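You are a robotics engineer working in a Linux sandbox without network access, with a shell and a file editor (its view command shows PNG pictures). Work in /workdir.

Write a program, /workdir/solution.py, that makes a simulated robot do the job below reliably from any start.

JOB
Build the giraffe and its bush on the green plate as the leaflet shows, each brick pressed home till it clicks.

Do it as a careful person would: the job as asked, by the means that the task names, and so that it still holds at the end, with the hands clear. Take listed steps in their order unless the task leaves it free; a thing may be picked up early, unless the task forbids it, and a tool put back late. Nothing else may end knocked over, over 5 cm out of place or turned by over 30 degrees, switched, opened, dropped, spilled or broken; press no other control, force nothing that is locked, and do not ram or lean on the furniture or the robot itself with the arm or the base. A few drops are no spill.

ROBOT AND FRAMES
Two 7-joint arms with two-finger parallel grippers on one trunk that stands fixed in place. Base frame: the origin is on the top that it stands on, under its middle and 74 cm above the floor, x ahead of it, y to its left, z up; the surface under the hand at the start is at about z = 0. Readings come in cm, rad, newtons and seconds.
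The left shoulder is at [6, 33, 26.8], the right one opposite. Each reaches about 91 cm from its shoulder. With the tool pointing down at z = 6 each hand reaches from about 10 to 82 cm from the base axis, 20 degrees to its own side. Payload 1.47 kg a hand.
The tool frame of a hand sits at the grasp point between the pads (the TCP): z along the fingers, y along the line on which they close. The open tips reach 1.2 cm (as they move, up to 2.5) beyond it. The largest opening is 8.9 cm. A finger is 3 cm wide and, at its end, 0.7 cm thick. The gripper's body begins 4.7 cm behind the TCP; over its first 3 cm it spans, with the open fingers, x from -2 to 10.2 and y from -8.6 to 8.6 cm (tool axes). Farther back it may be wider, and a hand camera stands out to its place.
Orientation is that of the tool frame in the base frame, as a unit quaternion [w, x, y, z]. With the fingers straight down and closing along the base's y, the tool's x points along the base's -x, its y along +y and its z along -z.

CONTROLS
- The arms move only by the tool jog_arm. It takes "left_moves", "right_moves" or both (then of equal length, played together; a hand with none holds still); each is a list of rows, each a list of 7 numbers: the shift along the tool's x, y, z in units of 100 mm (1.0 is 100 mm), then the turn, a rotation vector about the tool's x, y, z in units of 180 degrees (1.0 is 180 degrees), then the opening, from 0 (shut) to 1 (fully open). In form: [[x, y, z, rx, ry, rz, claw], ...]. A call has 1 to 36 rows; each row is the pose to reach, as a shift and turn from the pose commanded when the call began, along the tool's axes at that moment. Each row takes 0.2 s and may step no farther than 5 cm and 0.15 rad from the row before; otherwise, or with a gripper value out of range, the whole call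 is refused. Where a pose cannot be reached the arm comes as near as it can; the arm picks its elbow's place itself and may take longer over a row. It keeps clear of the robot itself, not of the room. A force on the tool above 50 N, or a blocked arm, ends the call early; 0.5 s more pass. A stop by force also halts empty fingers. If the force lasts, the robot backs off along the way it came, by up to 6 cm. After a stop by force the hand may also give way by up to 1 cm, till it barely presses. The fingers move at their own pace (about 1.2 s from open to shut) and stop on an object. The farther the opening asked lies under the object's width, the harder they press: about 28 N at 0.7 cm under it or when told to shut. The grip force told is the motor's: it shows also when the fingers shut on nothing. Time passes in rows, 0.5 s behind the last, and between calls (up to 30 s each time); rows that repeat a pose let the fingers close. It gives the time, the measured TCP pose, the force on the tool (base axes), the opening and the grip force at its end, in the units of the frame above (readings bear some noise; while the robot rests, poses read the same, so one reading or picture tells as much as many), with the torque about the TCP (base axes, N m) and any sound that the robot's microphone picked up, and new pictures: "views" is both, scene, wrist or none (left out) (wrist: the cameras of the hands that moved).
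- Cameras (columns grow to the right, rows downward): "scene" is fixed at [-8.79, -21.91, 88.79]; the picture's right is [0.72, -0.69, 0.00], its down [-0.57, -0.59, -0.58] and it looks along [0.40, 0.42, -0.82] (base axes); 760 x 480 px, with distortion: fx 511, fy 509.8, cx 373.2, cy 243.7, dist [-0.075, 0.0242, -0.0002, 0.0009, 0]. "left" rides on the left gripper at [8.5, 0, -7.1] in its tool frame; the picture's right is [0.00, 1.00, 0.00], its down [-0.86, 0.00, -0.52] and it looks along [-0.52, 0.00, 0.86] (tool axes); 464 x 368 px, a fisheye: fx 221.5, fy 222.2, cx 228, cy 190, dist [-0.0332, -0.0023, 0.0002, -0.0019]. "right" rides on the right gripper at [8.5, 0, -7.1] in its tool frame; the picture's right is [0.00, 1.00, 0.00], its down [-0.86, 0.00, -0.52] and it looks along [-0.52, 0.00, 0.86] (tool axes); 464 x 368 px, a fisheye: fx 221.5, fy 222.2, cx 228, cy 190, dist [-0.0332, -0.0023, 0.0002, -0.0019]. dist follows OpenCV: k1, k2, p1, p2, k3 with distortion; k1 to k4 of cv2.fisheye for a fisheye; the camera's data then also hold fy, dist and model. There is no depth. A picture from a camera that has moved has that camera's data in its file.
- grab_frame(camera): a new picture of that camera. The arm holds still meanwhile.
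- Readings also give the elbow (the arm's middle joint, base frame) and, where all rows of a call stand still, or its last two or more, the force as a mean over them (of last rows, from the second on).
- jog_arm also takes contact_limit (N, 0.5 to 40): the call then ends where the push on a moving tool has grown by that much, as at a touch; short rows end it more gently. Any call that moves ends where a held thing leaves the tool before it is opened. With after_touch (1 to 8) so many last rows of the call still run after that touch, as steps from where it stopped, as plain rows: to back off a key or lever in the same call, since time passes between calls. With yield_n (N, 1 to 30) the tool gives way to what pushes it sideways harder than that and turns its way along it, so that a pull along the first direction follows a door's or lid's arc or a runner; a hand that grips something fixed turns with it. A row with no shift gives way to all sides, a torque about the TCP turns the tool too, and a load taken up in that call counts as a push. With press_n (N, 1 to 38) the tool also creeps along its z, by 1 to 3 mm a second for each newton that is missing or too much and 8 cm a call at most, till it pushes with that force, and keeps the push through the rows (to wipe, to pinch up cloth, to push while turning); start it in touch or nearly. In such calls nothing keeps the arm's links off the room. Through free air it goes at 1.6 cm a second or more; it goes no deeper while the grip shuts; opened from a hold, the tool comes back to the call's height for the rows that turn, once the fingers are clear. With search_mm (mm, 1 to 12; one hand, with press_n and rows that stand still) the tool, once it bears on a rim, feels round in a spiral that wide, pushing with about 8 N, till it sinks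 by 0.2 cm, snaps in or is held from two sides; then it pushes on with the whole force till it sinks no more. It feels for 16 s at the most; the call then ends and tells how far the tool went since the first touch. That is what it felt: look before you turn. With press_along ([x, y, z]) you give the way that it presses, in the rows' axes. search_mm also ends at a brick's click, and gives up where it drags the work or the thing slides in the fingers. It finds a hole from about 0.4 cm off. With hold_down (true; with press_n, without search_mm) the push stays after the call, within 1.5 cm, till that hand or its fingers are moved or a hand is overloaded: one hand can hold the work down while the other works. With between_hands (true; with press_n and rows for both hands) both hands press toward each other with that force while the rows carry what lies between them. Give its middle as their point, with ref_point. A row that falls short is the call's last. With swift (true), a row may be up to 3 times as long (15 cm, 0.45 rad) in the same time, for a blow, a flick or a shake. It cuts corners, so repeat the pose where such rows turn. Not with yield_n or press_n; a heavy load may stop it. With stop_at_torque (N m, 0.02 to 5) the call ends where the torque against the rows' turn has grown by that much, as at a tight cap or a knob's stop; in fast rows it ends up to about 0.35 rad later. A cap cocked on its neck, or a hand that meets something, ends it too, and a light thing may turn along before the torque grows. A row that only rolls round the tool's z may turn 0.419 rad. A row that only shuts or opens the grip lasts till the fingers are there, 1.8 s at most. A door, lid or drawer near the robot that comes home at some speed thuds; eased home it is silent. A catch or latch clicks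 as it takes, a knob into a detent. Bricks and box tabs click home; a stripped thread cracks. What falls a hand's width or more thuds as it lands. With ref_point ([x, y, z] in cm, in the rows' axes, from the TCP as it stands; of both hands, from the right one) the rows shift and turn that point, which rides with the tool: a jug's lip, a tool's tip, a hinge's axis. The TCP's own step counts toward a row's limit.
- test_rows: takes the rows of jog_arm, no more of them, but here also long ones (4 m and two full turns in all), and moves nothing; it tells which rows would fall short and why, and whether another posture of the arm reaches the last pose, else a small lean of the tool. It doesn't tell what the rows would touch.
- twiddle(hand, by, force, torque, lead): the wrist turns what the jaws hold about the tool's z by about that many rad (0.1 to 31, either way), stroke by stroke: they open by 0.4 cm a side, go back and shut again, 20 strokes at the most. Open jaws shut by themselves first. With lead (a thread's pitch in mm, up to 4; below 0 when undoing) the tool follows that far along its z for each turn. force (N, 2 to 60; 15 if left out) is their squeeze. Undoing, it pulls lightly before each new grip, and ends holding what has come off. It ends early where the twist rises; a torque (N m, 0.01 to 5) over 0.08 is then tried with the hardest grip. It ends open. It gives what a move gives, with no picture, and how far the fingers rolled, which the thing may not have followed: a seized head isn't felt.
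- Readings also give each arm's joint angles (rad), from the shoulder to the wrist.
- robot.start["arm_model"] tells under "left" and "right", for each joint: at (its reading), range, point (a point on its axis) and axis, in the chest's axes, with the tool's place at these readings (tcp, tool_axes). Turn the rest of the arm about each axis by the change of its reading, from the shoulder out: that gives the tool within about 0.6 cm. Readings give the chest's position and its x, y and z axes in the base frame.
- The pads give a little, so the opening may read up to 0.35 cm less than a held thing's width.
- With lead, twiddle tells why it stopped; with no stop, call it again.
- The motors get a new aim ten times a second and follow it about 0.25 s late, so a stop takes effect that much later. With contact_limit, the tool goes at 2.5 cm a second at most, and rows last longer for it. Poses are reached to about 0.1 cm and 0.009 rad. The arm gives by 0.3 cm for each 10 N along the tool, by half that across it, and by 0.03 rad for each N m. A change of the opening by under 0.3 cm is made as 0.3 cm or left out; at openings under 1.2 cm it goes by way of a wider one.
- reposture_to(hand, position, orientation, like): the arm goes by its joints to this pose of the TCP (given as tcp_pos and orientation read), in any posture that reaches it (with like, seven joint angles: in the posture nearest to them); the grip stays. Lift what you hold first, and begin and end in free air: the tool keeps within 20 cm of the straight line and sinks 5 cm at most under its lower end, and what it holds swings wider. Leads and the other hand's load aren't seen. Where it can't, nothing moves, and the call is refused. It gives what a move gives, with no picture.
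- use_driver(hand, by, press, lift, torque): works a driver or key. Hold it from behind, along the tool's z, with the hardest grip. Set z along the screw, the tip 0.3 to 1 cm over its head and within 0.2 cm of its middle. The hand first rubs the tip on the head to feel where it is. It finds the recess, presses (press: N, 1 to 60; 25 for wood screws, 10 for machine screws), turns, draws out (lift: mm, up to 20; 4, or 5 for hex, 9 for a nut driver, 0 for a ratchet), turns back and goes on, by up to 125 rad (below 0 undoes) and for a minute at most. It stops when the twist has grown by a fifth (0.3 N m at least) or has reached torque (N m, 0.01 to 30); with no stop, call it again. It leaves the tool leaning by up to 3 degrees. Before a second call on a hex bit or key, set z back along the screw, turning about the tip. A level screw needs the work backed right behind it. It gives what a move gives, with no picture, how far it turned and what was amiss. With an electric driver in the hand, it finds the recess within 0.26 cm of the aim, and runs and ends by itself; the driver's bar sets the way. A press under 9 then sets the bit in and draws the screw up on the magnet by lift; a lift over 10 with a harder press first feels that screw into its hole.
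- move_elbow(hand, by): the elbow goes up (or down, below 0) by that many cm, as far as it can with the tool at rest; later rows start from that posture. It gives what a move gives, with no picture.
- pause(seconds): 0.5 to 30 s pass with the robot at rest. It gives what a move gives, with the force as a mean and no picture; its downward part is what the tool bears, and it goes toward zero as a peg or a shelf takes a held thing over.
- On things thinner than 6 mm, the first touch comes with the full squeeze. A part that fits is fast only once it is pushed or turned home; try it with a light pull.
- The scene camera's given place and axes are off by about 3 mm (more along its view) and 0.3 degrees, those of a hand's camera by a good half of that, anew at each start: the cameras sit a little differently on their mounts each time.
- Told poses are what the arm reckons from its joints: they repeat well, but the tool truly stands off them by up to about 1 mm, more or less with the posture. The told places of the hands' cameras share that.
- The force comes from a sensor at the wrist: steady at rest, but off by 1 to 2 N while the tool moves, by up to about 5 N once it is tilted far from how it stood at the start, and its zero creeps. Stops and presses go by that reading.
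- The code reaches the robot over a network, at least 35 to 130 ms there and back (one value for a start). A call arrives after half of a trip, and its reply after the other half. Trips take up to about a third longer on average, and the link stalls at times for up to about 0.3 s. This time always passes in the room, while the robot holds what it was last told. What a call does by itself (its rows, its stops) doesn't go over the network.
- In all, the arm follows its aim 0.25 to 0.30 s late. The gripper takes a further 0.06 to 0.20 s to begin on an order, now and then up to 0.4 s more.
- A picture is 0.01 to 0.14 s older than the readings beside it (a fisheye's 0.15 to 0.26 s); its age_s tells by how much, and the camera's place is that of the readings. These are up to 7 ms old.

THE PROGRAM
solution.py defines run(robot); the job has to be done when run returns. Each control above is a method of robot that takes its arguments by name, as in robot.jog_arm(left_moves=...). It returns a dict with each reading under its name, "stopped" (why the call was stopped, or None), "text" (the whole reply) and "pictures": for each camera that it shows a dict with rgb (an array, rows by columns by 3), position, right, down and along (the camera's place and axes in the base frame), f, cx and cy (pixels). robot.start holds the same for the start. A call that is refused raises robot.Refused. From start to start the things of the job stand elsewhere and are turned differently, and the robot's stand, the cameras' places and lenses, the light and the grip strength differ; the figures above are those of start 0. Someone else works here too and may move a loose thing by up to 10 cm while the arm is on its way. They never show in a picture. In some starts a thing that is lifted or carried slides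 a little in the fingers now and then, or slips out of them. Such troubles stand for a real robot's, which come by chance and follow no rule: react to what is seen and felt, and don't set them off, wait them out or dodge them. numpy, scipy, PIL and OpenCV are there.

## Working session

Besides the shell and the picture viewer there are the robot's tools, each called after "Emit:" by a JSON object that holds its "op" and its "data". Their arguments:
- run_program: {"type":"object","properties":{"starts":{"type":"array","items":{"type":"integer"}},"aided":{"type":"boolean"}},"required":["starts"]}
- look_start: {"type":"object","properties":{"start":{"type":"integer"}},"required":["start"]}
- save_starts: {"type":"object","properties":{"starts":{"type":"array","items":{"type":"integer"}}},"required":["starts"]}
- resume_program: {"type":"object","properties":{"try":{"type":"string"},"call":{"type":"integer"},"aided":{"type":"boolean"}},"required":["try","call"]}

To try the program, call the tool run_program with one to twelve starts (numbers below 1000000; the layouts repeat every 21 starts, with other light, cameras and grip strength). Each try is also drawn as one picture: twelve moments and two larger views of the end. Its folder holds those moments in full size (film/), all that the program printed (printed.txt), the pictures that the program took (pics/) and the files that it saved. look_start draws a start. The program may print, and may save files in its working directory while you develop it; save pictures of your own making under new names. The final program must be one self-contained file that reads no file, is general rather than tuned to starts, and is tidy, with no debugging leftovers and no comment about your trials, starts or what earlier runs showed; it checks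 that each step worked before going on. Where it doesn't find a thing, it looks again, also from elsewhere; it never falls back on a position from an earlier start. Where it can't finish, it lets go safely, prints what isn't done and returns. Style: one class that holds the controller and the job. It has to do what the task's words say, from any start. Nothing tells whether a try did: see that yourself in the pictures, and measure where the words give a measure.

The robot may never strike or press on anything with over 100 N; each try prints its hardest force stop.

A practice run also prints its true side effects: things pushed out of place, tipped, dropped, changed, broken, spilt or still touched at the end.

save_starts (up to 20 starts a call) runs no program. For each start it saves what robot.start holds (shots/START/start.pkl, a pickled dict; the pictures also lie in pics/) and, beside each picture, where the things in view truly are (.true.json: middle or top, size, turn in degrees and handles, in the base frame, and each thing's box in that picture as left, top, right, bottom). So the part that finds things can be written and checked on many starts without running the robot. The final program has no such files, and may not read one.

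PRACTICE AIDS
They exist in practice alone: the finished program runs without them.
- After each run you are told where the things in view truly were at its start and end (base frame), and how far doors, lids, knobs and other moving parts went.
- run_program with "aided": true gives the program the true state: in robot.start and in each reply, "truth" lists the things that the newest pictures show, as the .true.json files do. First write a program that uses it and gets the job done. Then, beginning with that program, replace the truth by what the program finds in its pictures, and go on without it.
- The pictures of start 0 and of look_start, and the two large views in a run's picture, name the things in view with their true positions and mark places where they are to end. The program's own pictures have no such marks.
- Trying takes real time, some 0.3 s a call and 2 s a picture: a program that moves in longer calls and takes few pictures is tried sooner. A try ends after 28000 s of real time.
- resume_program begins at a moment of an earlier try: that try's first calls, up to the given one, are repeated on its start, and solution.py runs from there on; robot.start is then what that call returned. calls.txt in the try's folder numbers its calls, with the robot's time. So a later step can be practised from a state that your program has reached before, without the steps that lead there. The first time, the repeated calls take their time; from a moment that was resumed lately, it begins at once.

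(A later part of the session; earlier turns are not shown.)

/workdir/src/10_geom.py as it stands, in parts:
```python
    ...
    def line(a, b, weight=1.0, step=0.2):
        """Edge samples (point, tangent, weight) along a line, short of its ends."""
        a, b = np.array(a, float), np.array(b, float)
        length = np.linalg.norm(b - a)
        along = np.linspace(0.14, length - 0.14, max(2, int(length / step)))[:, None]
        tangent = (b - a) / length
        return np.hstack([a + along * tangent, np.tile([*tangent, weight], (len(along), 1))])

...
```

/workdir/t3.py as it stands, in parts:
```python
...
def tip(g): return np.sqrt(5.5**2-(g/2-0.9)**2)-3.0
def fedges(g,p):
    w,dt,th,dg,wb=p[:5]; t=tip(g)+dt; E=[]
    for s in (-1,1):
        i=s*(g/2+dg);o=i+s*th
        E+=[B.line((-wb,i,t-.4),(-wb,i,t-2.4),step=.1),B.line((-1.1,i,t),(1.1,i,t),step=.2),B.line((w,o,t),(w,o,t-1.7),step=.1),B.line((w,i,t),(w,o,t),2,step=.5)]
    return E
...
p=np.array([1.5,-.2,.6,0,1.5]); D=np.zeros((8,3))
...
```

View /workdir/v/a.png

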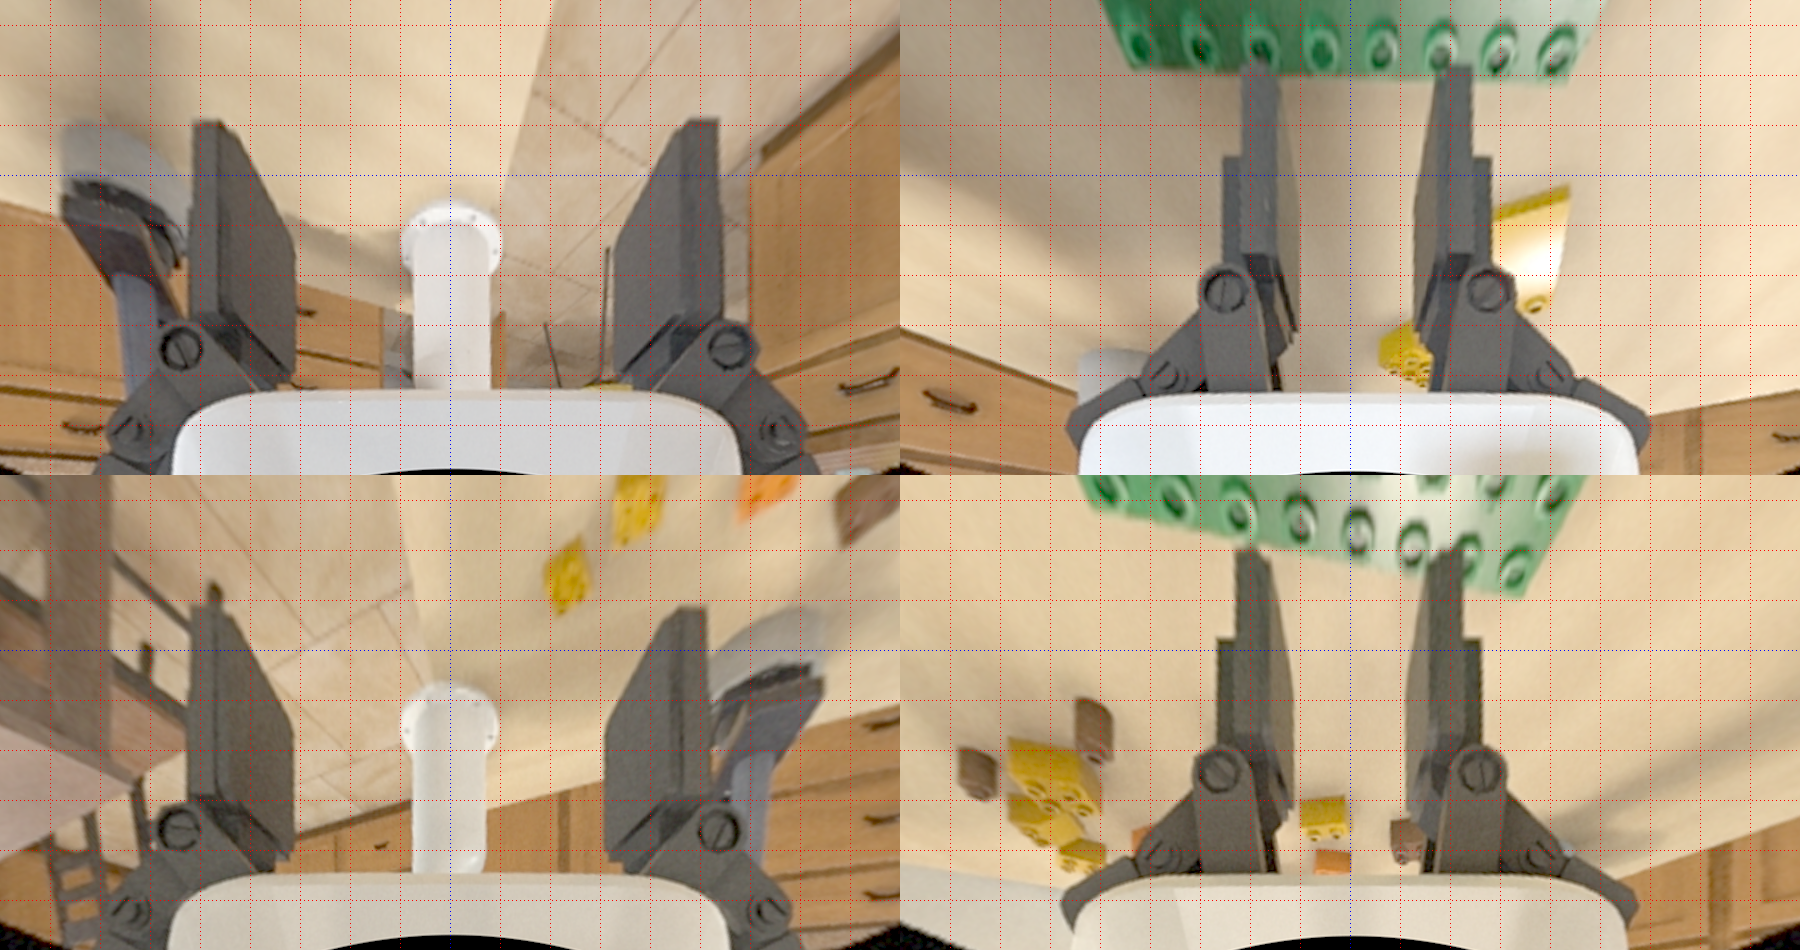

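```bash
cd /workdir && ls && ls runs && cat src/00_head.py src/10_geom.py src/20_fit.py
```

```text
devlib.py
e1.py
e2.py
e3.py
e4.py
geo.py
leafall.py
lst.py
mos.py
mos2.py
pics
plotlay.py
runs
shots
solution.py
src
start0
t1.py
t2.py
t3.py
truthlib.py
v
003_start19
004_start3
005_start1
006_start1
007_start1
008_start19
008_start20
008_start5
008_start8
"""Builds the brick giraffe and its bush on the green plate.

Lengths are in cm, angles in rad, and a pose is a 4 x 4 matrix. A brick's frame
lies in the middle of its underside, z through the studs, x along its length
(downhill on a sloped brick).
"""
from itertools import product
from types import SimpleNamespace as Record

import cv2
import numpy as np
from scipy.spatial.transform import Rotation

PITCH, LAYER, PLATE = 1.6, 1.92, 0.64
STUD_HEIGHT, STUD_RADIUS, STUD_BORE = 0.44, 0.47, 0.30
PLAY, LIP = 0.015, 0.5

# Studs along, studs across, form.
SHAPES = {
    "plate": (8, 6, "box"), "2x2": (2, 2, "box"), "2x3": (3, 2, "box"), "2x6": (6, 2, "box"),
    "2x2 slope": (2, 2, "slope"), "2x3 slope": (3, 2, "slope"),
    "2x2 round": (2, 2, "round"), "1x1 round": (1, 1, "round"),
}


class GiraffeBuilder:
    # ---------------------------------------------------------------- geometry

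    @staticmethod
    def pose(place=(0, 0, 0), turn=(0, 0, 0)):
        """The pose with that origin and that rotation vector."""
        pose = np.eye(4)
        pose[:3, :3] = cv2.Rodrigues(np.array(turn, float))[0]
        pose[:3, 3] = place
        return pose

    @staticmethod
    def carry(pose, points):
        """Points of a pose's frame, in the frame around it."""
        return np.asarray(points) @ pose[:3, :3].T + pose[:3, 3]

    @staticmethod
    def within(pose, points):
        """Points of the frame around a pose, in the pose's frame."""
        return (np.asarray(points) - pose[:3, 3]) @ pose[:3, :3]

    @staticmethod
    def wrap(angle):
        return (angle + np.pi) % (2 * np.pi) - np.pi

    @staticmethod
    def yaw(pose):
        return np.arctan2(pose[1, 0], pose[0, 0])

    @staticmethod
    def line(a, b, weight=1.0, step=0.2):
        """Edge samples (point, tangent, weight) along a line, short of its ends."""
        a, b = np.array(a, float), np.array(b, float)
        length = np.linalg.norm(b - a)
        along = np.linspace(0.14, length - 0.14, max(2, int(length / step)))[:, None]
        tangent = (b - a) / length
        return np.hstack([a + along * tangent, np.tile([*tangent, weight], (len(along), 1))])

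    @staticmethod
    def ring(middle, radius, count, weight=1.0):
        """Edge samples round a level circle."""
        angle = (np.arange(count) + 0.5) * 2 * np.pi / count
        cos, sin, zero = np.cos(angle), np.sin(angle), np.zeros(count)
        return np.c_[middle + radius * np.c_[cos, sin, zero], -sin, cos, zero, zero + weight]

    def make_shape(self, name):
        """The solid and the edges of one kind of brick."""
        long, wide, form = SHAPES[name]
        x, y = long * PITCH / 2 - PLAY, wide * PITCH / 2 - PLAY
        top = PLATE if name == "plate" else LAYER
        studs = np.array([[(i - (long - 1) / 2) * PITCH, (j - (wide - 1) / 2) * PITCH, top + STUD_HEIGHT]
                          for i in range(1 if form == "slope" else long) for j in range(wide)])
        edges, planes = [], [[0, 1, 0, y], [0, -1, 0, y]]
        if form == "round":
            edges = [self.ring([0, 0, z], x, 24 * long) for z in (0, top)]
            corners = np.vstack(edges)[:, :3]
            planes = [[*normal, x] for normal in self.ring([0, 0, 0], 1, 32)[:, :3]]
            planes += [[0, 0, 1, top], [0, 0, -1, 0]]
        else:
            profile = [(-x, 0), (x, 0), (x, top), (-x, top)]
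            if form == "slope":
                profile[2:3] = [(x, LIP), (PITCH - PLAY - x, top)]
            for (ax, az), (bx, bz) in zip(profile, profile[1:] + profile[:1]):
                edges += [self.line((ax, side, az), (bx, side, bz)) for side in (-y, y)]
                edges.append(self.line((ax, -y, az), (ax, y, az)))
                normal = np.array([bz - az, 0, ax - bx]) / np.hypot(bz - az, ax - bx)
                planes.append([*normal, normal @ (ax, 0, az)])
            corners = np.array([(px, side, pz) for px, pz in profile for side in (-y, y)])
        edges += [self.ring(stud, STUD_BORE, 10, 0.3) for stud in studs]
        rims = np.vstack([self.ring(stud, STUD_RADIUS, 10)[:, :3] for stud in studs])
        return Record(name=name, form=form, half=np.array([x, y]), top=top, studs=studs, corners=corners,
                      outline=np.vstack([corners, rims]), planes=np.array(planes, float), edges=np.vstack(edges))

    # ------------------------------------------------- fitting models to edges

    def project(self, view, points):
        """Where points of the base frame lie in a hand camera's picture."""
        seen = self.within(view.eye, points)
        aside = np.hypot(seen[..., 0], seen[..., 1]) + 1e-9
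        angle = np.minimum(np.arctan2(aside, seen[..., 2]), 1.5)
        radius = angle * np.polyval([*view.dist[::-1], 1], angle ** 2)
        return seen[..., :2] * (radius / aside)[..., None] * view.focal + view.centre

    def back_project(self, view, pixels, height):
        """Where the rays of these pixels meet a level plane."""
        flat = (np.asarray(pixels, float) - view.centre) / view.focal
        radius = np.linalg.norm(flat, axis=-1, keepdims=True) + 1e-9
        angle = radius
        for _ in range(6):
            angle = radius / np.polyval([*view.dist[::-1], 1], np.minimum(angle, 1.4) ** 2)
        ray = np.concatenate([flat / radius * np.sin(angle), np.cos(angle)], -1) @ view.eye[:3, :3].T
        return view.eye[:3, 3] + ray * (height - view.eye[2, 3]) / np.minimum(ray[..., 2:], -1e-3)

    @staticmethod
    def sample(image, pixels, mode=cv2.INTER_NEAREST):
        """An image's values at pixels given in an array of any shape; zero outside."""
        flat = pixels.reshape(-1, 2).astype(np.float32)
        grid = np.vstack([flat, np.zeros((1024 - len(flat) % 1024, 2), np.float32)]).reshape(-1, 1024, 2)
        values = cv2.remap(image, grid, None, mode).reshape(-1, *image.shape[2:])
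        return values[:len(flat)].reshape(pixels.shape[:-1] + image.shape[2:])

    def hidden(self, view, points, shape, pose):
        """Which points a brick hides from the camera."""
        start = self.within(pose, points)
        way = self.within(pose, view.eye[:3, 3]) - start
        room = shape.planes[:, 3] - 0.012 - start @ shape.planes[:, :3].T
        rate = way @ shape.planes[:, :3].T + 1e-12
        enter = np.where(rate < 0, room / rate, 0).max(1)
        leave = np.where(rate > 0, room / rate, 1).min(1)
        hidden = np.maximum(enter, 0) < leave
        for share in (0.02, 0.5, 0.95):
            along = (shape.top + share * STUD_HEIGHT - start[:, 2]) / (way[:, 2] + 1e-12)
            crossing = start[:, :2] + along[:, None] * way[:, :2]
            apart = np.linalg.norm(crossing[:, None] - shape.studs[:, :2], axis=2).min(1)
            hidden |= (along > 0) & (along < 1) & (apart < STUD_RADIUS + 0.05)
        return hidden

    def visible_edges(self, view, pose, parts, others, clear):
        """The edge samples of parts (shape, pose within pose) that the view shows."""
        found = []
        for shape, place in parts:
            edges = shape.edges
            if shape.form == "round":
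                eye = self.within(pose @ place, view.eye[:3, 3])
                spread = np.arccos(min(1, shape.half[0] / (np.hypot(*eye[:2]) + 1e-9)))
                for angle in np.arctan2(eye[1], eye[0]) + np.array([-spread, spread]):
                    foot = shape.half[0] * np.array([np.cos(angle), np.sin(angle), 0])
                    edges = np.vstack([edges, self.line(foot, foot + [0, 0, shape.top])])
            found.append(np.c_[self.carry(place, edges[:, :3]), edges[:, 3:6] @ place[:3, :3].T, edges[:, 6]])
        edges = np.vstack(found)
        edges = edges[self.sample(clear, self.project(view, self.carry(pose, edges[:, :3]))) > 0]
        for shape, place in [(shape, pose @ place) for shape, place in parts] + list(others):
            edges = edges[~self.hidden(view, self.carry(pose, edges[:, :3]), shape, place)]
        return edges

    def match_edges(self, view, pose, edges, reach):
        """For each sample: pixels to the nearest edge, its strength, and how the pose moves the sample."""
        pixels = self.project(view, self.carry(pose, edges[:, :3]))
        along = self.project(view, self.carry(pose, edges[:, :3] + 0.01 * edges[:, 3:6])) - pixels
        scale = np.linalg.norm(along, axis=1, keepdims=True) + 1e-9
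        along /= scale
        across = along[:, ::-1] * [1, -1]
        steps = np.arange(-reach - 1, reach + 1.1, 0.5)
        probes = pixels[:, None] + steps[:, None] * across[:, None]
        profile = sum(self.sample(view.smooth, probes + shift * along[:, None], cv2.INTER_CUBIC)
                      for shift in (-0.7, 0, 0.7)) / 3
        slope = np.linalg.norm(profile[:, 2:] - profile[:, :-2], axis=2)
        before, here, after = slope[:, :-2], slope[:, 1:-1], slope[:, 2:]
        steps = steps[2:-2]
        merit = (here > before) * (here >= after) * here / (here + 25) / (1 + (steps / reach) ** 2)
        best = np.arange(len(edges)), merit.argmax(1)
        bend = np.minimum(before[best] - 2 * here[best] + after[best], -1e-6)
        miss = steps[best[1]] + np.clip(0.25 * (before[best] - after[best]) / bend, -0.25, 0.25)
        strength = (merit[best] > 0) * here[best] ** 2 / (here[best] ** 2 + 36)
        moves = np.stack([((self.project(view, self.carry(pose @ nudge, edges[:, :3])) - pixels) * across).sum(1)
                          for nudge in self.nudges], 1) / 1e-4
        return miss, strength, np.minimum(1, scale[:, 0] / 0.06), moves

    def fit(self, view, guess, edges_at, spread, reaches=(4, 2.5, 1.5, 1.5)):
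        """Moves a model from guess onto the picture's edges.

        spread tells how far it may be off along and about its own axes. Gives the pose,
        the share of its edges that were found and the number of samples in sight.
        """
        stiffness = np.diag(1 / np.square(spread))
        change, pose, score, edges = np.zeros(6), guess, 0.0, []
        for reach in reaches:
            edges = edges_at(pose)
            if len(edges) < 12:
                return Record(pose=guess, score=0.0, count=0)
            miss, strength, size, moves = self.match_edges(view, pose, edges, reach)
            worth = edges[:, 6] * size
            step = np.zeros(6)
            for width in reach * np.array([0.8, 0.5, 0.3, 0.25]):
                weight = worth * strength / (1 + ((miss - moves @ step) / width) ** 2) ** 2
                step = np.linalg.solve(moves.T @ (moves * weight[:, None]) + stiffness,
                                       moves.T @ (weight * miss) - stiffness @ change)
            change += step
            pose = guess @ self.pose(change[:3], change[3:])
            score = np.average(strength * np.exp(-((miss - moves @ step) / 0.7) ** 2), weights=worth)
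        return Record(pose=pose, score=score, count=len(edges))
```

```bash
cd /workdir && cat devlib.py t1.py t2.py t3.py truthlib.py geo.py
```

```text
import numpy as np, pickle, time
from scipy.spatial.transform import Rotation as Rot
np.set_printoptions(precision=3,suppress=True,linewidth=200)
def q2R(q): return Rot.from_quat([q[1],q[2],q[3],q[0]]).as_matrix()
def down(yaw):
    return Rot.from_euler('z',yaw).as_matrix()@np.diag([-1.,1,-1])
class Dev:
    def __init__(s,robot):
        s.r=robot; s.last=robot.start; s.log=[robot.start]
        s.cmd={h:s.pose(h) for h in ('left','right')}
        s.grip={h:min(1,s.last[h+'_finger_gap']/8.89) for h in ('left','right')}
    def pose(s,h): return np.array(s.last[h+'_tcp_pos'],float),q2R(s.last[h+'_orientation'])
    def go(s,h,p=None,R=None,g=None,step=4.5,hold=0,**kw):
        p0,R0=s.cmd[h]
        p=p0 if p is None else np.array(p,float); R=R0 if R is None else R
        if g is not None: s.grip[h]=g
        rv=Rot.from_matrix(R0.T@R).as_rotvec(); d=R0.T@(p-p0)
        n=max(1,int(np.ceil(max(np.linalg.norm(d)/step,np.linalg.norm(rv)/0.14))))
        rows=[[*(d*k/n/10),*(rv*k/n/np.pi),s.grip[h]] for k in list(range(1,n+1))+[n]*hold]
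        rows=[[float(x) for x in r] for r in rows]
        s.last=s.r.jog_arm(**{h+'_moves':rows},**kw); s.log.append(s.last)
        s.cmd[h]=(p,R)
        if s.last['stopped'] or 'press_n' in kw:
            print('STOP',s.last['stopped']); s.cmd[h]=s.pose(h)
        return s.last
    def save(s,name='log.pkl'): pickle.dump(s.log,open(name,'wb'))
def show(tag,r,h):
    extra=[l for l in r['text'].split('\n') if not l.startswith(('left_','right_','chest','clock','head','left joints','right joints'))]
    print(tag,r.get('clock'),r[h+'_tcp_pos'],'F',r[h+'_force'],'T',r[h+'_wrist_torque'],'gap',r[h+'_finger_gap'],r[h+'_gripper_force'],r['stopped'],extra)
def near(r,p):
    return min(r['truth'],key=lambda t:np.linalg.norm(np.array(t['centre'])-p))
SH={'left':np.array([6,33.,0]),'right':np.array([6,-33.,0])}
def wrap(a): return (a+np.pi)%(2*np.pi)-np.pi
def head(phi,pitch=0,roll=0):
    return down(phi+np.pi)@Rot.from_euler('y',pitch).as_matrix()@Rot.from_euler('x',roll).as_matrix()
def rows_of(D,h,poses,g=None):
    p0,R0=D.cmd[h]
    return [[float(x) for x in [*(R0.T@(p-p0)/10),*(Rot.from_matrix(R0.T@R).as_rotvec()/np.pi),D.grip[h] if g is None else g]] for p,R in poses]
def cyl(h,p,R):
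    d=p-SH[h];az=np.arctan2(d[1],d[0]);return np.array([np.hypot(*d[:2]),az,p[2],wrap(np.arctan2(R[1,0],R[0,0])-az)])
def uncyl(h,c): return SH[h]+[c[0]*np.cos(c[1]),c[0]*np.sin(c[1]),c[2]],head(c[1]+c[3])
def fly(D,h,p,phi,g=None,**kw):
    a=cyl(h,*D.cmd[h]);b=cyl(h,np.array(p,float),head(phi))
    n=int(max(np.hypot(np.hypot(b[0]-a[0],b[2]-a[2]),abs(b[1]-a[1])*max(a[0],b[0]))/4,abs(b[1]+b[3]-a[1]-a[3])/.14))+1
    P=[uncyl(h,a+(b-a)*k/n) for k in list(range(1,n+1))+[n,n]]
    if g is not None: D.grip[h]=g
    while P:
        part,P=P[:36],P[36:]
        D.last=D.r.jog_arm(**{h+'_moves':rows_of(D,h,part)},**({} if P else kw)); D.log.append(D.last); D.cmd[h]=part[-1]
        if np.linalg.norm(D.pose(h)[0]-part[-1][0])>.5: print(D.last['text']); D.save(); raise RuntimeError('short')
    return D.last
import pickle,glob,time
exec(''.join(open(f).read() for f in sorted(glob.glob('src/[012]0*.py'))))
np.set_printoptions(precision=3,suppress=True,linewidth=200)
B=GiraffeBuilder(); B.nudges=[B.pose(v[:3],v[3:]) for v in 1e-4*np.eye(6)]; B.shapes={n:B.make_shape(n) for n in SHAPES}
def mkview(r,h):
    c=r['pictures'][h]; eye=np.eye(4); eye[:3,:3]=Rotation.from_matrix(np.c_[c['right'],c['down'],c['along']]).as_matrix(); eye[:3,3]=c['position']
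    q=r[h+'_orientation']; tool=np.eye(4); tool[:3,:3]=Rotation.from_quat([*q[1:],q[0]]).as_matrix(); tool[:3,3]=r[h+'_tcp_pos']
    clear=np.zeros((368,464),np.uint8); cv2.circle(clear,(228,190),228,1,-1); clear[:3]=0; clear[205:]=0
    return Record(hand=h,rgb=c['rgb'],eye=eye,tool=tool,gap=r[h+'_finger_gap'],dist=np.array(c['dist']),focal=np.array([c['f'],c['fy']]),centre=np.array([c['cx'],c['cy']]),smooth=cv2.GaussianBlur(c['rgb'].astype(np.float32),(0,0),0.6),clear=clear,truth=r.get('truth'))
def views(f):
    L=pickle.load(open(f,'rb'))
    return [mkview(r,h) for i,r in enumerate(L[1:],1) for h in ('left','right') if h in r['pictures'] and np.linalg.norm(np.subtract(r[h+'_tcp_pos'],L[i-1][h+'_tcp_pos']))>.5]
def overlay(v,P,size=520,pad=8,box=None):
    uv=B.project(v,P); c=(uv.max(0)+uv.min(0))/2; w=(uv.max(0)-uv.min(0)).max()+2*pad
    if box: c=np.array(box[:2]);w=box[2]
    k=size/w; M=np.array([[k,0,size/2-k*c[0]],[0,k,size/2-k*c[1]]])
    im=cv2.warpAffine(v.rgb[...,::-1],M,(size,size),flags=cv2.INTER_CUBIC)
    for p in uv: cv2.circle(im,tuple(np.int32((M@[*p,1])*16)),20,(255,0,255),-1,cv2.LINE_AA,4)
    return im
def sheet(ims,n,name='v/a.png'):
    ims=ims+[ims[0]*0]*(-len(ims)%n); cv2.imwrite(name,np.vstack([np.hstack(ims[i:i+n]) for i in range(0,len(ims),n)]))
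if __name__=='__main__':
  ims=[]
  for s in (5,8,19,20):
    for v in views(f'runs/008_start{s}/log.pkl'):
        t=v.truth[0]
        if v.tool[2,3]>20 or 'plate' not in t['name'] or abs(v.tool[2,3]-12)<.5: continue
        g=B.pose([*t['centre'][:2],0],[0,0,np.radians(t['yaw'])])
        out=[]
        for sel in (lambda e:e,lambda e:e[e[:,6]==1],lambda e:e[e[:,6]<1]):
            ea=lambda p:sel(B.visible_edges(v,p,[(B.shapes['plate'],np.eye(4))],[],v.clear))
            f=B.fit(v,g,ea,[1,1,.3,.01,.01,.1],(6,4,2.5,1.5,1.5) if not out else (1.5,1.5,1.5)); out.append(f)
            if len(out)==1:
                d=np.linalg.inv(g)@f.pose; g=f.pose
                ims.append(overlay(v,B.carry(f.pose,ea(f.pose)[:,:3])))
        print(s,v.hand[0],out[0].pose[:3,3],np.degrees(Rotation.from_matrix(d[:3,:3]).as_rotvec()),*[(f.pose[:3,3]-g[:3,3])@v.tool[:3,:3] for f in out[1:]],np.array([f.score for f in out]))
  sheet(ims[1::6],3)
from t1 import *
# per hand: camera offset from the plate views, then the fingers back-projected on the tool plane x = 1.5
def calib(V):
    A=[];b=[];rot=[]
    for v in V:
        t=v.truth[0]
        if v.tool[2,3]>20 or 'plate' not in t['name'] or abs(v.tool[2,3]-12)<.5: continue
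        g=B.pose([*t['centre'][:2],0],[0,0,np.radians(t['yaw'])])
        f=B.fit(v,g,lambda p:B.visible_edges(v,p,[(B.shapes['plate'],np.eye(4))],[],v.clear),[1,1,.6,.01,.01,.1],(6,4,2.5,1.5,1.5))
        if f.score>.5 and (s!=8 or f.pose[0,3]<24): A.append(np.c_[-v.tool[:3,:3],np.eye(3)[:,:2]]);b.append(f.pose[:3,3])
    x=np.linalg.lstsq(np.vstack(A),np.hstack(b),rcond=None)[0]
    return x[:3],np.abs(np.vstack(A)@x-np.hstack(b)).max()
if __name__=='__main__':
  ims=[]
  for s in (5,8,19,20):
    V=views(f'runs/008_start{s}/log.pkl')
    for h in ('left','right'):
        W=[v for v in V if v.hand==h]; off,res=calib(W); print(s,h,off,res,B.within(W[0].tool,W[0].eye[:3,3])+off)
        if (s,h) in ((5,'right'),(19,'left')):
          for v in (W[2],W[5]):
            v.eye[:3,3]+=v.tool[:3,:3]@off
            y,z=np.meshgrid(np.arange(-9,9,.02),np.arange(3.5,-6,-.02))
            im=B.sample(v.rgb,B.project(v,B.carry(v.tool,np.stack([y*0+1.5,y,z],-1))),cv2.INTER_CUBIC)[...,::-1]
            im=((im/255)**.5*255).astype(np.uint8)
            for k in range(-8,9): im[::4,int((k+9)*50)]=(0,0,255) if k else (255,0,0)
            for k in range(-5,4): im[int((3.5-k)*50),::4]=(0,0,255) if k else (255,0,0)
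            ims.append(im); print('gap',v.gap)
  sheet(ims,2)
from t2 import *
import t2
from scipy.optimize import least_squares
def tip(g): return np.sqrt(5.5**2-(g/2-0.9)**2)-3.0
def fedges(g,p):
    w,dt,th,dg,wb=p[:5]; t=tip(g)+dt; E=[]
    for s in (-1,1):
        i=s*(g/2+dg);o=i+s*th
        E+=[B.line((-wb,i,t-.4),(-wb,i,t-2.4),step=.1),B.line((-1.1,i,t),(1.1,i,t),step=.2),B.line((w,o,t),(w,o,t-1.7),step=.1),B.line((w,i,t),(w,o,t),2,step=.5)]
    return E
data=[]
for s in (5,8,19,20):
    t2.s=s; V=views(f'runs/008_start{s}/log.pkl')
    for h in ('left','right'):
        W=[v for v in V if v.hand==h]; off,res=calib(W)
        for v in W: v.eye[:3,3]+=v.tool[:3,:3]@off
        data.append(W)
p=np.array([1.5,-.2,.6,0,1.5]); D=np.zeros((8,3))
for it in range(5):
    A=[];b=[];wt=[];tag=[]
    for k,W in enumerate(data):
        if it<2:
            fs=[B.fit(v,v.tool@B.pose(D[k]),lambda q:np.vstack(fedges(v.gap,p)),[.3,.3,.3,1e-4,1e-4,1e-4],(6,4,2.5,1.5)) for v in W]
            D[k]=np.median([B.within(v.tool,f.pose[:3,3]) for v,f in zip(W,fs)],0)
        for v in W:
            EE=fedges(v.gap,p);E=np.vstack(EE); T=v.tool@B.pose(D[k])
            miss,st,size,mv=B.match_edges(v,T,E,2)
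            J=np.zeros((len(E),29)); J[:,5+3*k:8+3*k]=mv[:,:3]
            for j in range(5):
                q=p.copy();q[j]+=1e-5; J[:,j]=((np.vstack(fedges(v.gap,q))-E)[:,:3]*mv[:,:3]).sum(1)/1e-5
            A.append(J);b.append(miss);wt.append(st/(1+(miss/.7)**2)); tag.append(np.concatenate([[i%4+4*(v.gap<5)]*len(e) for i,e in enumerate(EE)]))
    A=np.vstack(A);b=np.hstack(b);wt=np.hstack(wt);tag=np.hstack(tag)
    P=np.diag([1e-3]*5+[20]*24); x=np.linalg.solve(A.T@(A*wt[:,None])+P,A.T@(wt*b)-P@np.r_[np.zeros(5),D.ravel()])
    p+=x[:5];D+=x[5:].reshape(8,3); print(p,np.array([np.median(np.abs(b[tag==i])) for i in range(8)]))
print(D)
for k,W in enumerate(data):
    fs=[B.fit(v,v.tool@B.pose(D[k]),lambda q:np.vstack(fedges(v.gap,p)),[.5,.5,.5,1e-4,1e-4,1e-4],(3,2,1.5,1.5)) for v in W]
    X=np.array([B.within(v.tool,f.pose[:3,3])-D[k] for v,f in zip(W,fs)]); print(X[:4].mean(0),X[:4].std(0),X[4:].mean(0),X[4:].std(0),min(f.score for f in fs))
sheet([overlay(data[k][j],B.carry(data[k][j].tool@B.pose(D[k]),np.vstack(fedges(data[k][j].gap,p))[:,:3]),box=b) for k,j,b in ((0,1,(140,255,90)),(3,5,(228,245,110)),(6,2,(320,255,90)))],3)
import json
def layout(s):
    T={}
    for c in ['scene','left','right']:
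        for t in json.load(open(f'/workdir/shots/{s%21}/pics/000_{c}.true.json'))['things']:
            T[(t['name'],tuple(t['centre']))]=t
    return list(T.values())
import numpy as np, cv2, json, pickle
def rays(c,uv):
    uv=np.asarray(uv,float).reshape(-1,1,2)
    K=np.array([[c['f'],0,c['cx']],[0,c.get('fy',c['f']),c['cy']],[0,0,1]])
    if c.get('model')=='fisheye': n=cv2.fisheye.undistortPoints(uv,K,np.array(c['dist'],float))
    else: n=cv2.undistortPoints(uv,K,np.array(c.get('dist',[0]*5),float))
    n=n.reshape(-1,2)
    R=np.array([c['right'],c['down'],c['along']])
    d=np.c_[n,np.ones(len(n))]@R
    return d/np.linalg.norm(d,axis=1)[:,None]
def onz(c,uv,z=0):
    d=rays(c,uv);p=np.array(c['position'])
    return p+d*((z-p[2])/d[:,2])[:,None]
def proj(c,P):
    P=np.asarray(P,float); sh=P.shape[:-1]
    R=np.array([c['right'],c['down'],c['along']])
    q=(P.reshape(-1,3)-np.array(c['position']))@R.T
    k=c.get('dist',[0]*5)
    if c.get('model')=='fisheye':
        r=np.hypot(q[:,0],q[:,1])+1e-12; t=np.arctan2(r,q[:,2]); t2=t*t
        s=t*(1+t2*(k[0]+t2*(k[1]+t2*(k[2]+t2*k[3]))))/r
        x,y=q[:,0]*s,q[:,1]*s
    else:
        a,b=q[:,0]/q[:,2],q[:,1]/q[:,2]; r2=a*a+b*b; s=1+r2*(k[0]+r2*(k[1]+r2*k[4]))
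        x=a*s+2*k[2]*a*b+k[3]*(r2+2*a*a); y=b*s+k[2]*(r2+2*b*b)+2*k[3]*a*b
    return np.stack([x*c['f']+c['cx'],y*c.get('fy',c['f'])+c['cy']],-1).reshape(*sh,2)
```

```bash
cd /workdir && sed -i 's/step=\.1)/step=.1013)/g; s/step=\.2)/step=.2037)/g' t3.py && time python t3.py
```

```text
[ 1.663 -0.273  0.629  0.008  1.372] [1.069 0.671 0.779 1.356 0.625 0.6   0.795 1.108]
[ 1.654 -0.289  0.649  0.011  1.397] [0.866 0.694 0.72  1.438 0.58  0.602 0.63  1.224]
[ 1.625 -0.274  0.663  0.011  1.421] [0.603 0.497 0.692 1.348 0.503 0.598 0.582 1.358]
[ 1.603 -0.268  0.675  0.011  1.432] [0.561 0.479 0.647 1.267 0.498 0.596 0.577 1.228]
[ 1.585 -0.266  0.684  0.01   1.436] [0.552 0.441 0.664 1.211 0.494 0.598 0.576 1.267]
[[ 0.002  0.095 -0.033]
 [ 0.049  0.105  0.06 ]
 [-0.029  0.037 -0.008]
 [-0.018  0.07   0.042]
 [-0.019 -0.023 -0.003]
 [ 0.018  0.054 -0.026]
 [ 0.023 -0.062 -0.095]
 [-0.027 -0.106  0.063]]
[-0.062 -0.053  0.093] [0.063 0.061 0.014] [ 0.013 -0.025 -0.015] [0.064 0.049 0.011] 0.7524084061107559
[ 0.035 -0.042  0.012] [0.041 0.065 0.012] [-0.054 -0.021 -0.073] [0.066 0.061 0.044] 0.7987947399759198
[ 0.027 -0.037  0.01 ] [0.021 0.055 0.008] [ 0.009 -0.003 -0.041] [0.033 0.044 0.016] 0.7661260568567266
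[ 0.028 -0.002 -0.008] [0.044 0.035 0.005] [-0.042 -0.011 -0.018] [0.048 0.028 0.037] 0.6462879935833966
[ 0.018 -0.01   0.008] [0.04  0.019 0.009] [ 0.019  0.018 -0.12 ] [0.037 0.055 0.037] 0.701038935132084
[0.004 0.019 0.026] [0.038 0.04  0.011] [ 0.032 -0.019 -0.1  ] [0.034 0.036 0.025] 0.7717538382332363
[0.027 0.03  0.011] [0.044 0.045 0.007] [-0.011 -0.002 -0.053] [0.04  0.041 0.029] 0.7595336240047418
[-0.005  0.044 -0.005] [0.044 0.063 0.023] [ 0.007  0.011 -0.067] [0.06  0.052 0.036] 0.8045913384499054
real	0m4.053s
user	0m4.377s
sys	0m0.324s
```

View /workdir/v/a.png

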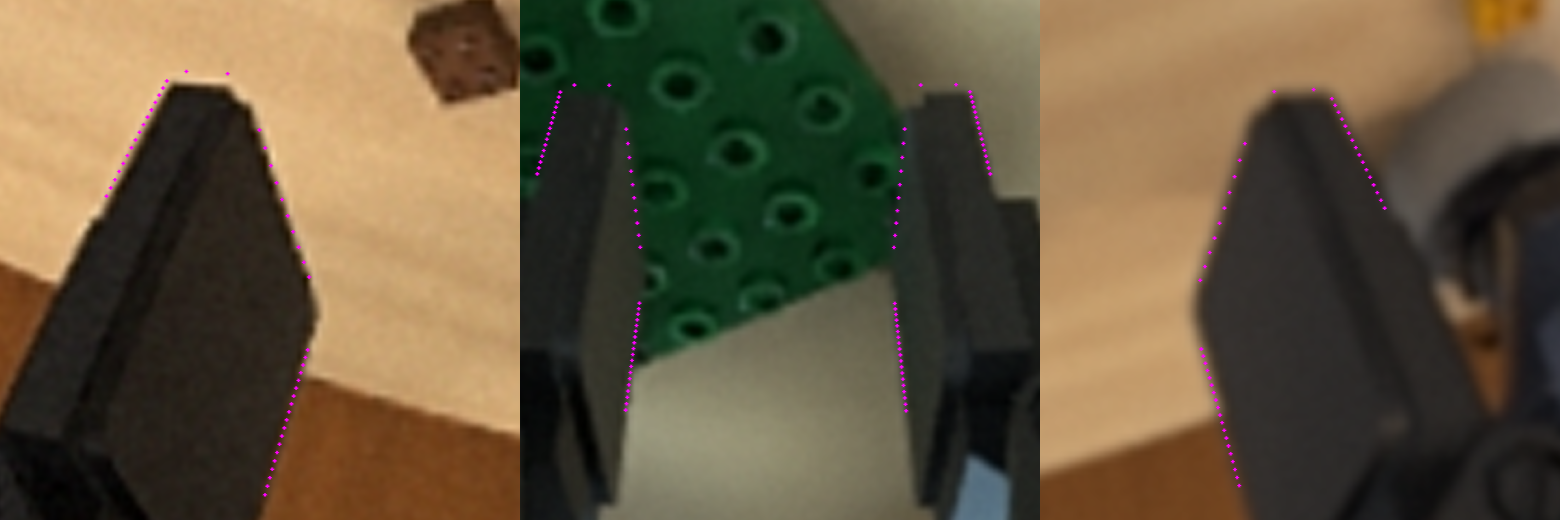

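```bash
cd /workdir && python - <<'E'
s=open('t3.py').read()
a=s.index('def fedges'); b=s.index('data=[]')
s=s[:a]+'''def fedges(g,p):
    w,dt,th,dg,wb,dt2,w2=p[:7]; t=tip(g)+dt; E=[]; t2=tip(g)+dt2
    for s in (-1,1):
        i=s*(g/2+dg);o=i+s*th
        E+=[B.line((-wb,i,t-.3),(-wb,i,t-2.4),step=.1013),B.line((-1.1,i,t),(1.0,i,t),step=.2037),B.line((w,o,t2-.1),(w,o,t2-1.5),step=.1013),B.line((w2,s*(g/2+.1),t2),(w2,s*(g/2+.6),t2),2,step=.12)]
    return E
'''+s[b:]
s=s.replace("p=np.array([1.5,-.2,.6,0,1.5])","p=np.array([1.5,-.25,.6,0,1.43,-.35,1.5])").replace('range(5):\n    A','range(9):\n    A').replace("29)); J[:,5+3*k:8+3*k]","31)); J[:,7+3*k:10+3*k]").replace('for j in range(5)','for j in range(7)').replace('[1e-3]*5','[1e-1]*7').replace('np.zeros(5)','np.zeros(7)').replace('x[:5]','x[:7]').replace('x[5:]','x[7:]')
open('t3.py','w').write(s)
E
python t3.py
```

```text
[ 1.59  -0.247  0.626  0.008  1.404 -0.263  1.503] [0.73  0.548 1.181 0.824 0.599 0.619 1.348 0.533]
[ 1.619 -0.252  0.647  0.012  1.409 -0.221  1.482] [0.737 0.569 0.782 0.674 0.582 0.645 0.782 0.598]
[ 1.606 -0.241  0.659  0.014  1.433 -0.176  1.443] [0.571 0.389 0.648 0.645 0.535 0.627 0.623 0.537]
[ 1.599 -0.236  0.665  0.015  1.447 -0.148  1.418] [0.547 0.367 0.643 0.667 0.515 0.607 0.604 0.549]
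[ 1.595 -0.233  0.668  0.015  1.455 -0.142  1.41 ] [0.55  0.354 0.62  0.683 0.503 0.6   0.603 0.546]
[ 1.592 -0.232  0.67   0.016  1.46  -0.143  1.41 ] [0.552 0.377 0.629 0.664 0.497 0.585 0.591 0.558]
[ 1.591 -0.231  0.671  0.016  1.463 -0.146  1.411] [0.555 0.382 0.616 0.655 0.496 0.591 0.588 0.549]
[ 1.59  -0.23   0.672  0.016  1.465 -0.148  1.412] [0.557 0.387 0.62  0.653 0.497 0.591 0.594 0.527]
[ 1.59  -0.23   0.672  0.016  1.466 -0.149  1.413] [0.553 0.381 0.617 0.656 0.497 0.598 0.596 0.512]
[[-0.007  0.09   0.011]
 [ 0.043  0.11   0.04 ]
 [-0.022  0.036  0.018]
 [-0.013  0.069  0.021]
 [-0.016 -0.024 -0.021]
 [ 0.018  0.053 -0.027]
 [ 0.036 -0.063 -0.1  ]
 [-0.04  -0.104  0.058]]
[-0.048 -0.048  0.027] [0.062 0.061 0.014] [ 0.034 -0.021  0.017] [0.064 0.05  0.02 ] 0.792934191430231
[ 0.043 -0.045  0.008] [0.042 0.066 0.011] [-0.037 -0.026  0.023] [0.069 0.061 0.019] 0.7984722449718362
[ 0.026 -0.036 -0.038] [0.021 0.055 0.012] [ 0.018 -0.004  0.014] [0.035 0.042 0.017] 0.772220534837744
[ 0.03  -0.002 -0.006] [0.044 0.035 0.006] [-0.044 -0.011  0.06 ] [0.044 0.028 0.027] 0.6890111329732704
[ 0.017 -0.01  -0.001] [0.041 0.019 0.011] [ 0.027  0.017 -0.056] [0.037 0.054 0.029] 0.7896942119418388
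[ 0.006  0.02  -0.004] [0.038 0.04  0.012] [ 0.047 -0.02  -0.028] [0.034 0.036 0.025] 0.8354251494587727
[ 0.022  0.031 -0.006] [0.042 0.045 0.005] [ 0.01  -0.003  0.001] [0.045 0.04  0.022] 0.8083721040964511
[ 0.005  0.042 -0.037] [0.043 0.062 0.024] [0.028 0.009 0.013] [0.06  0.052 0.015] 0.872155753770869
```

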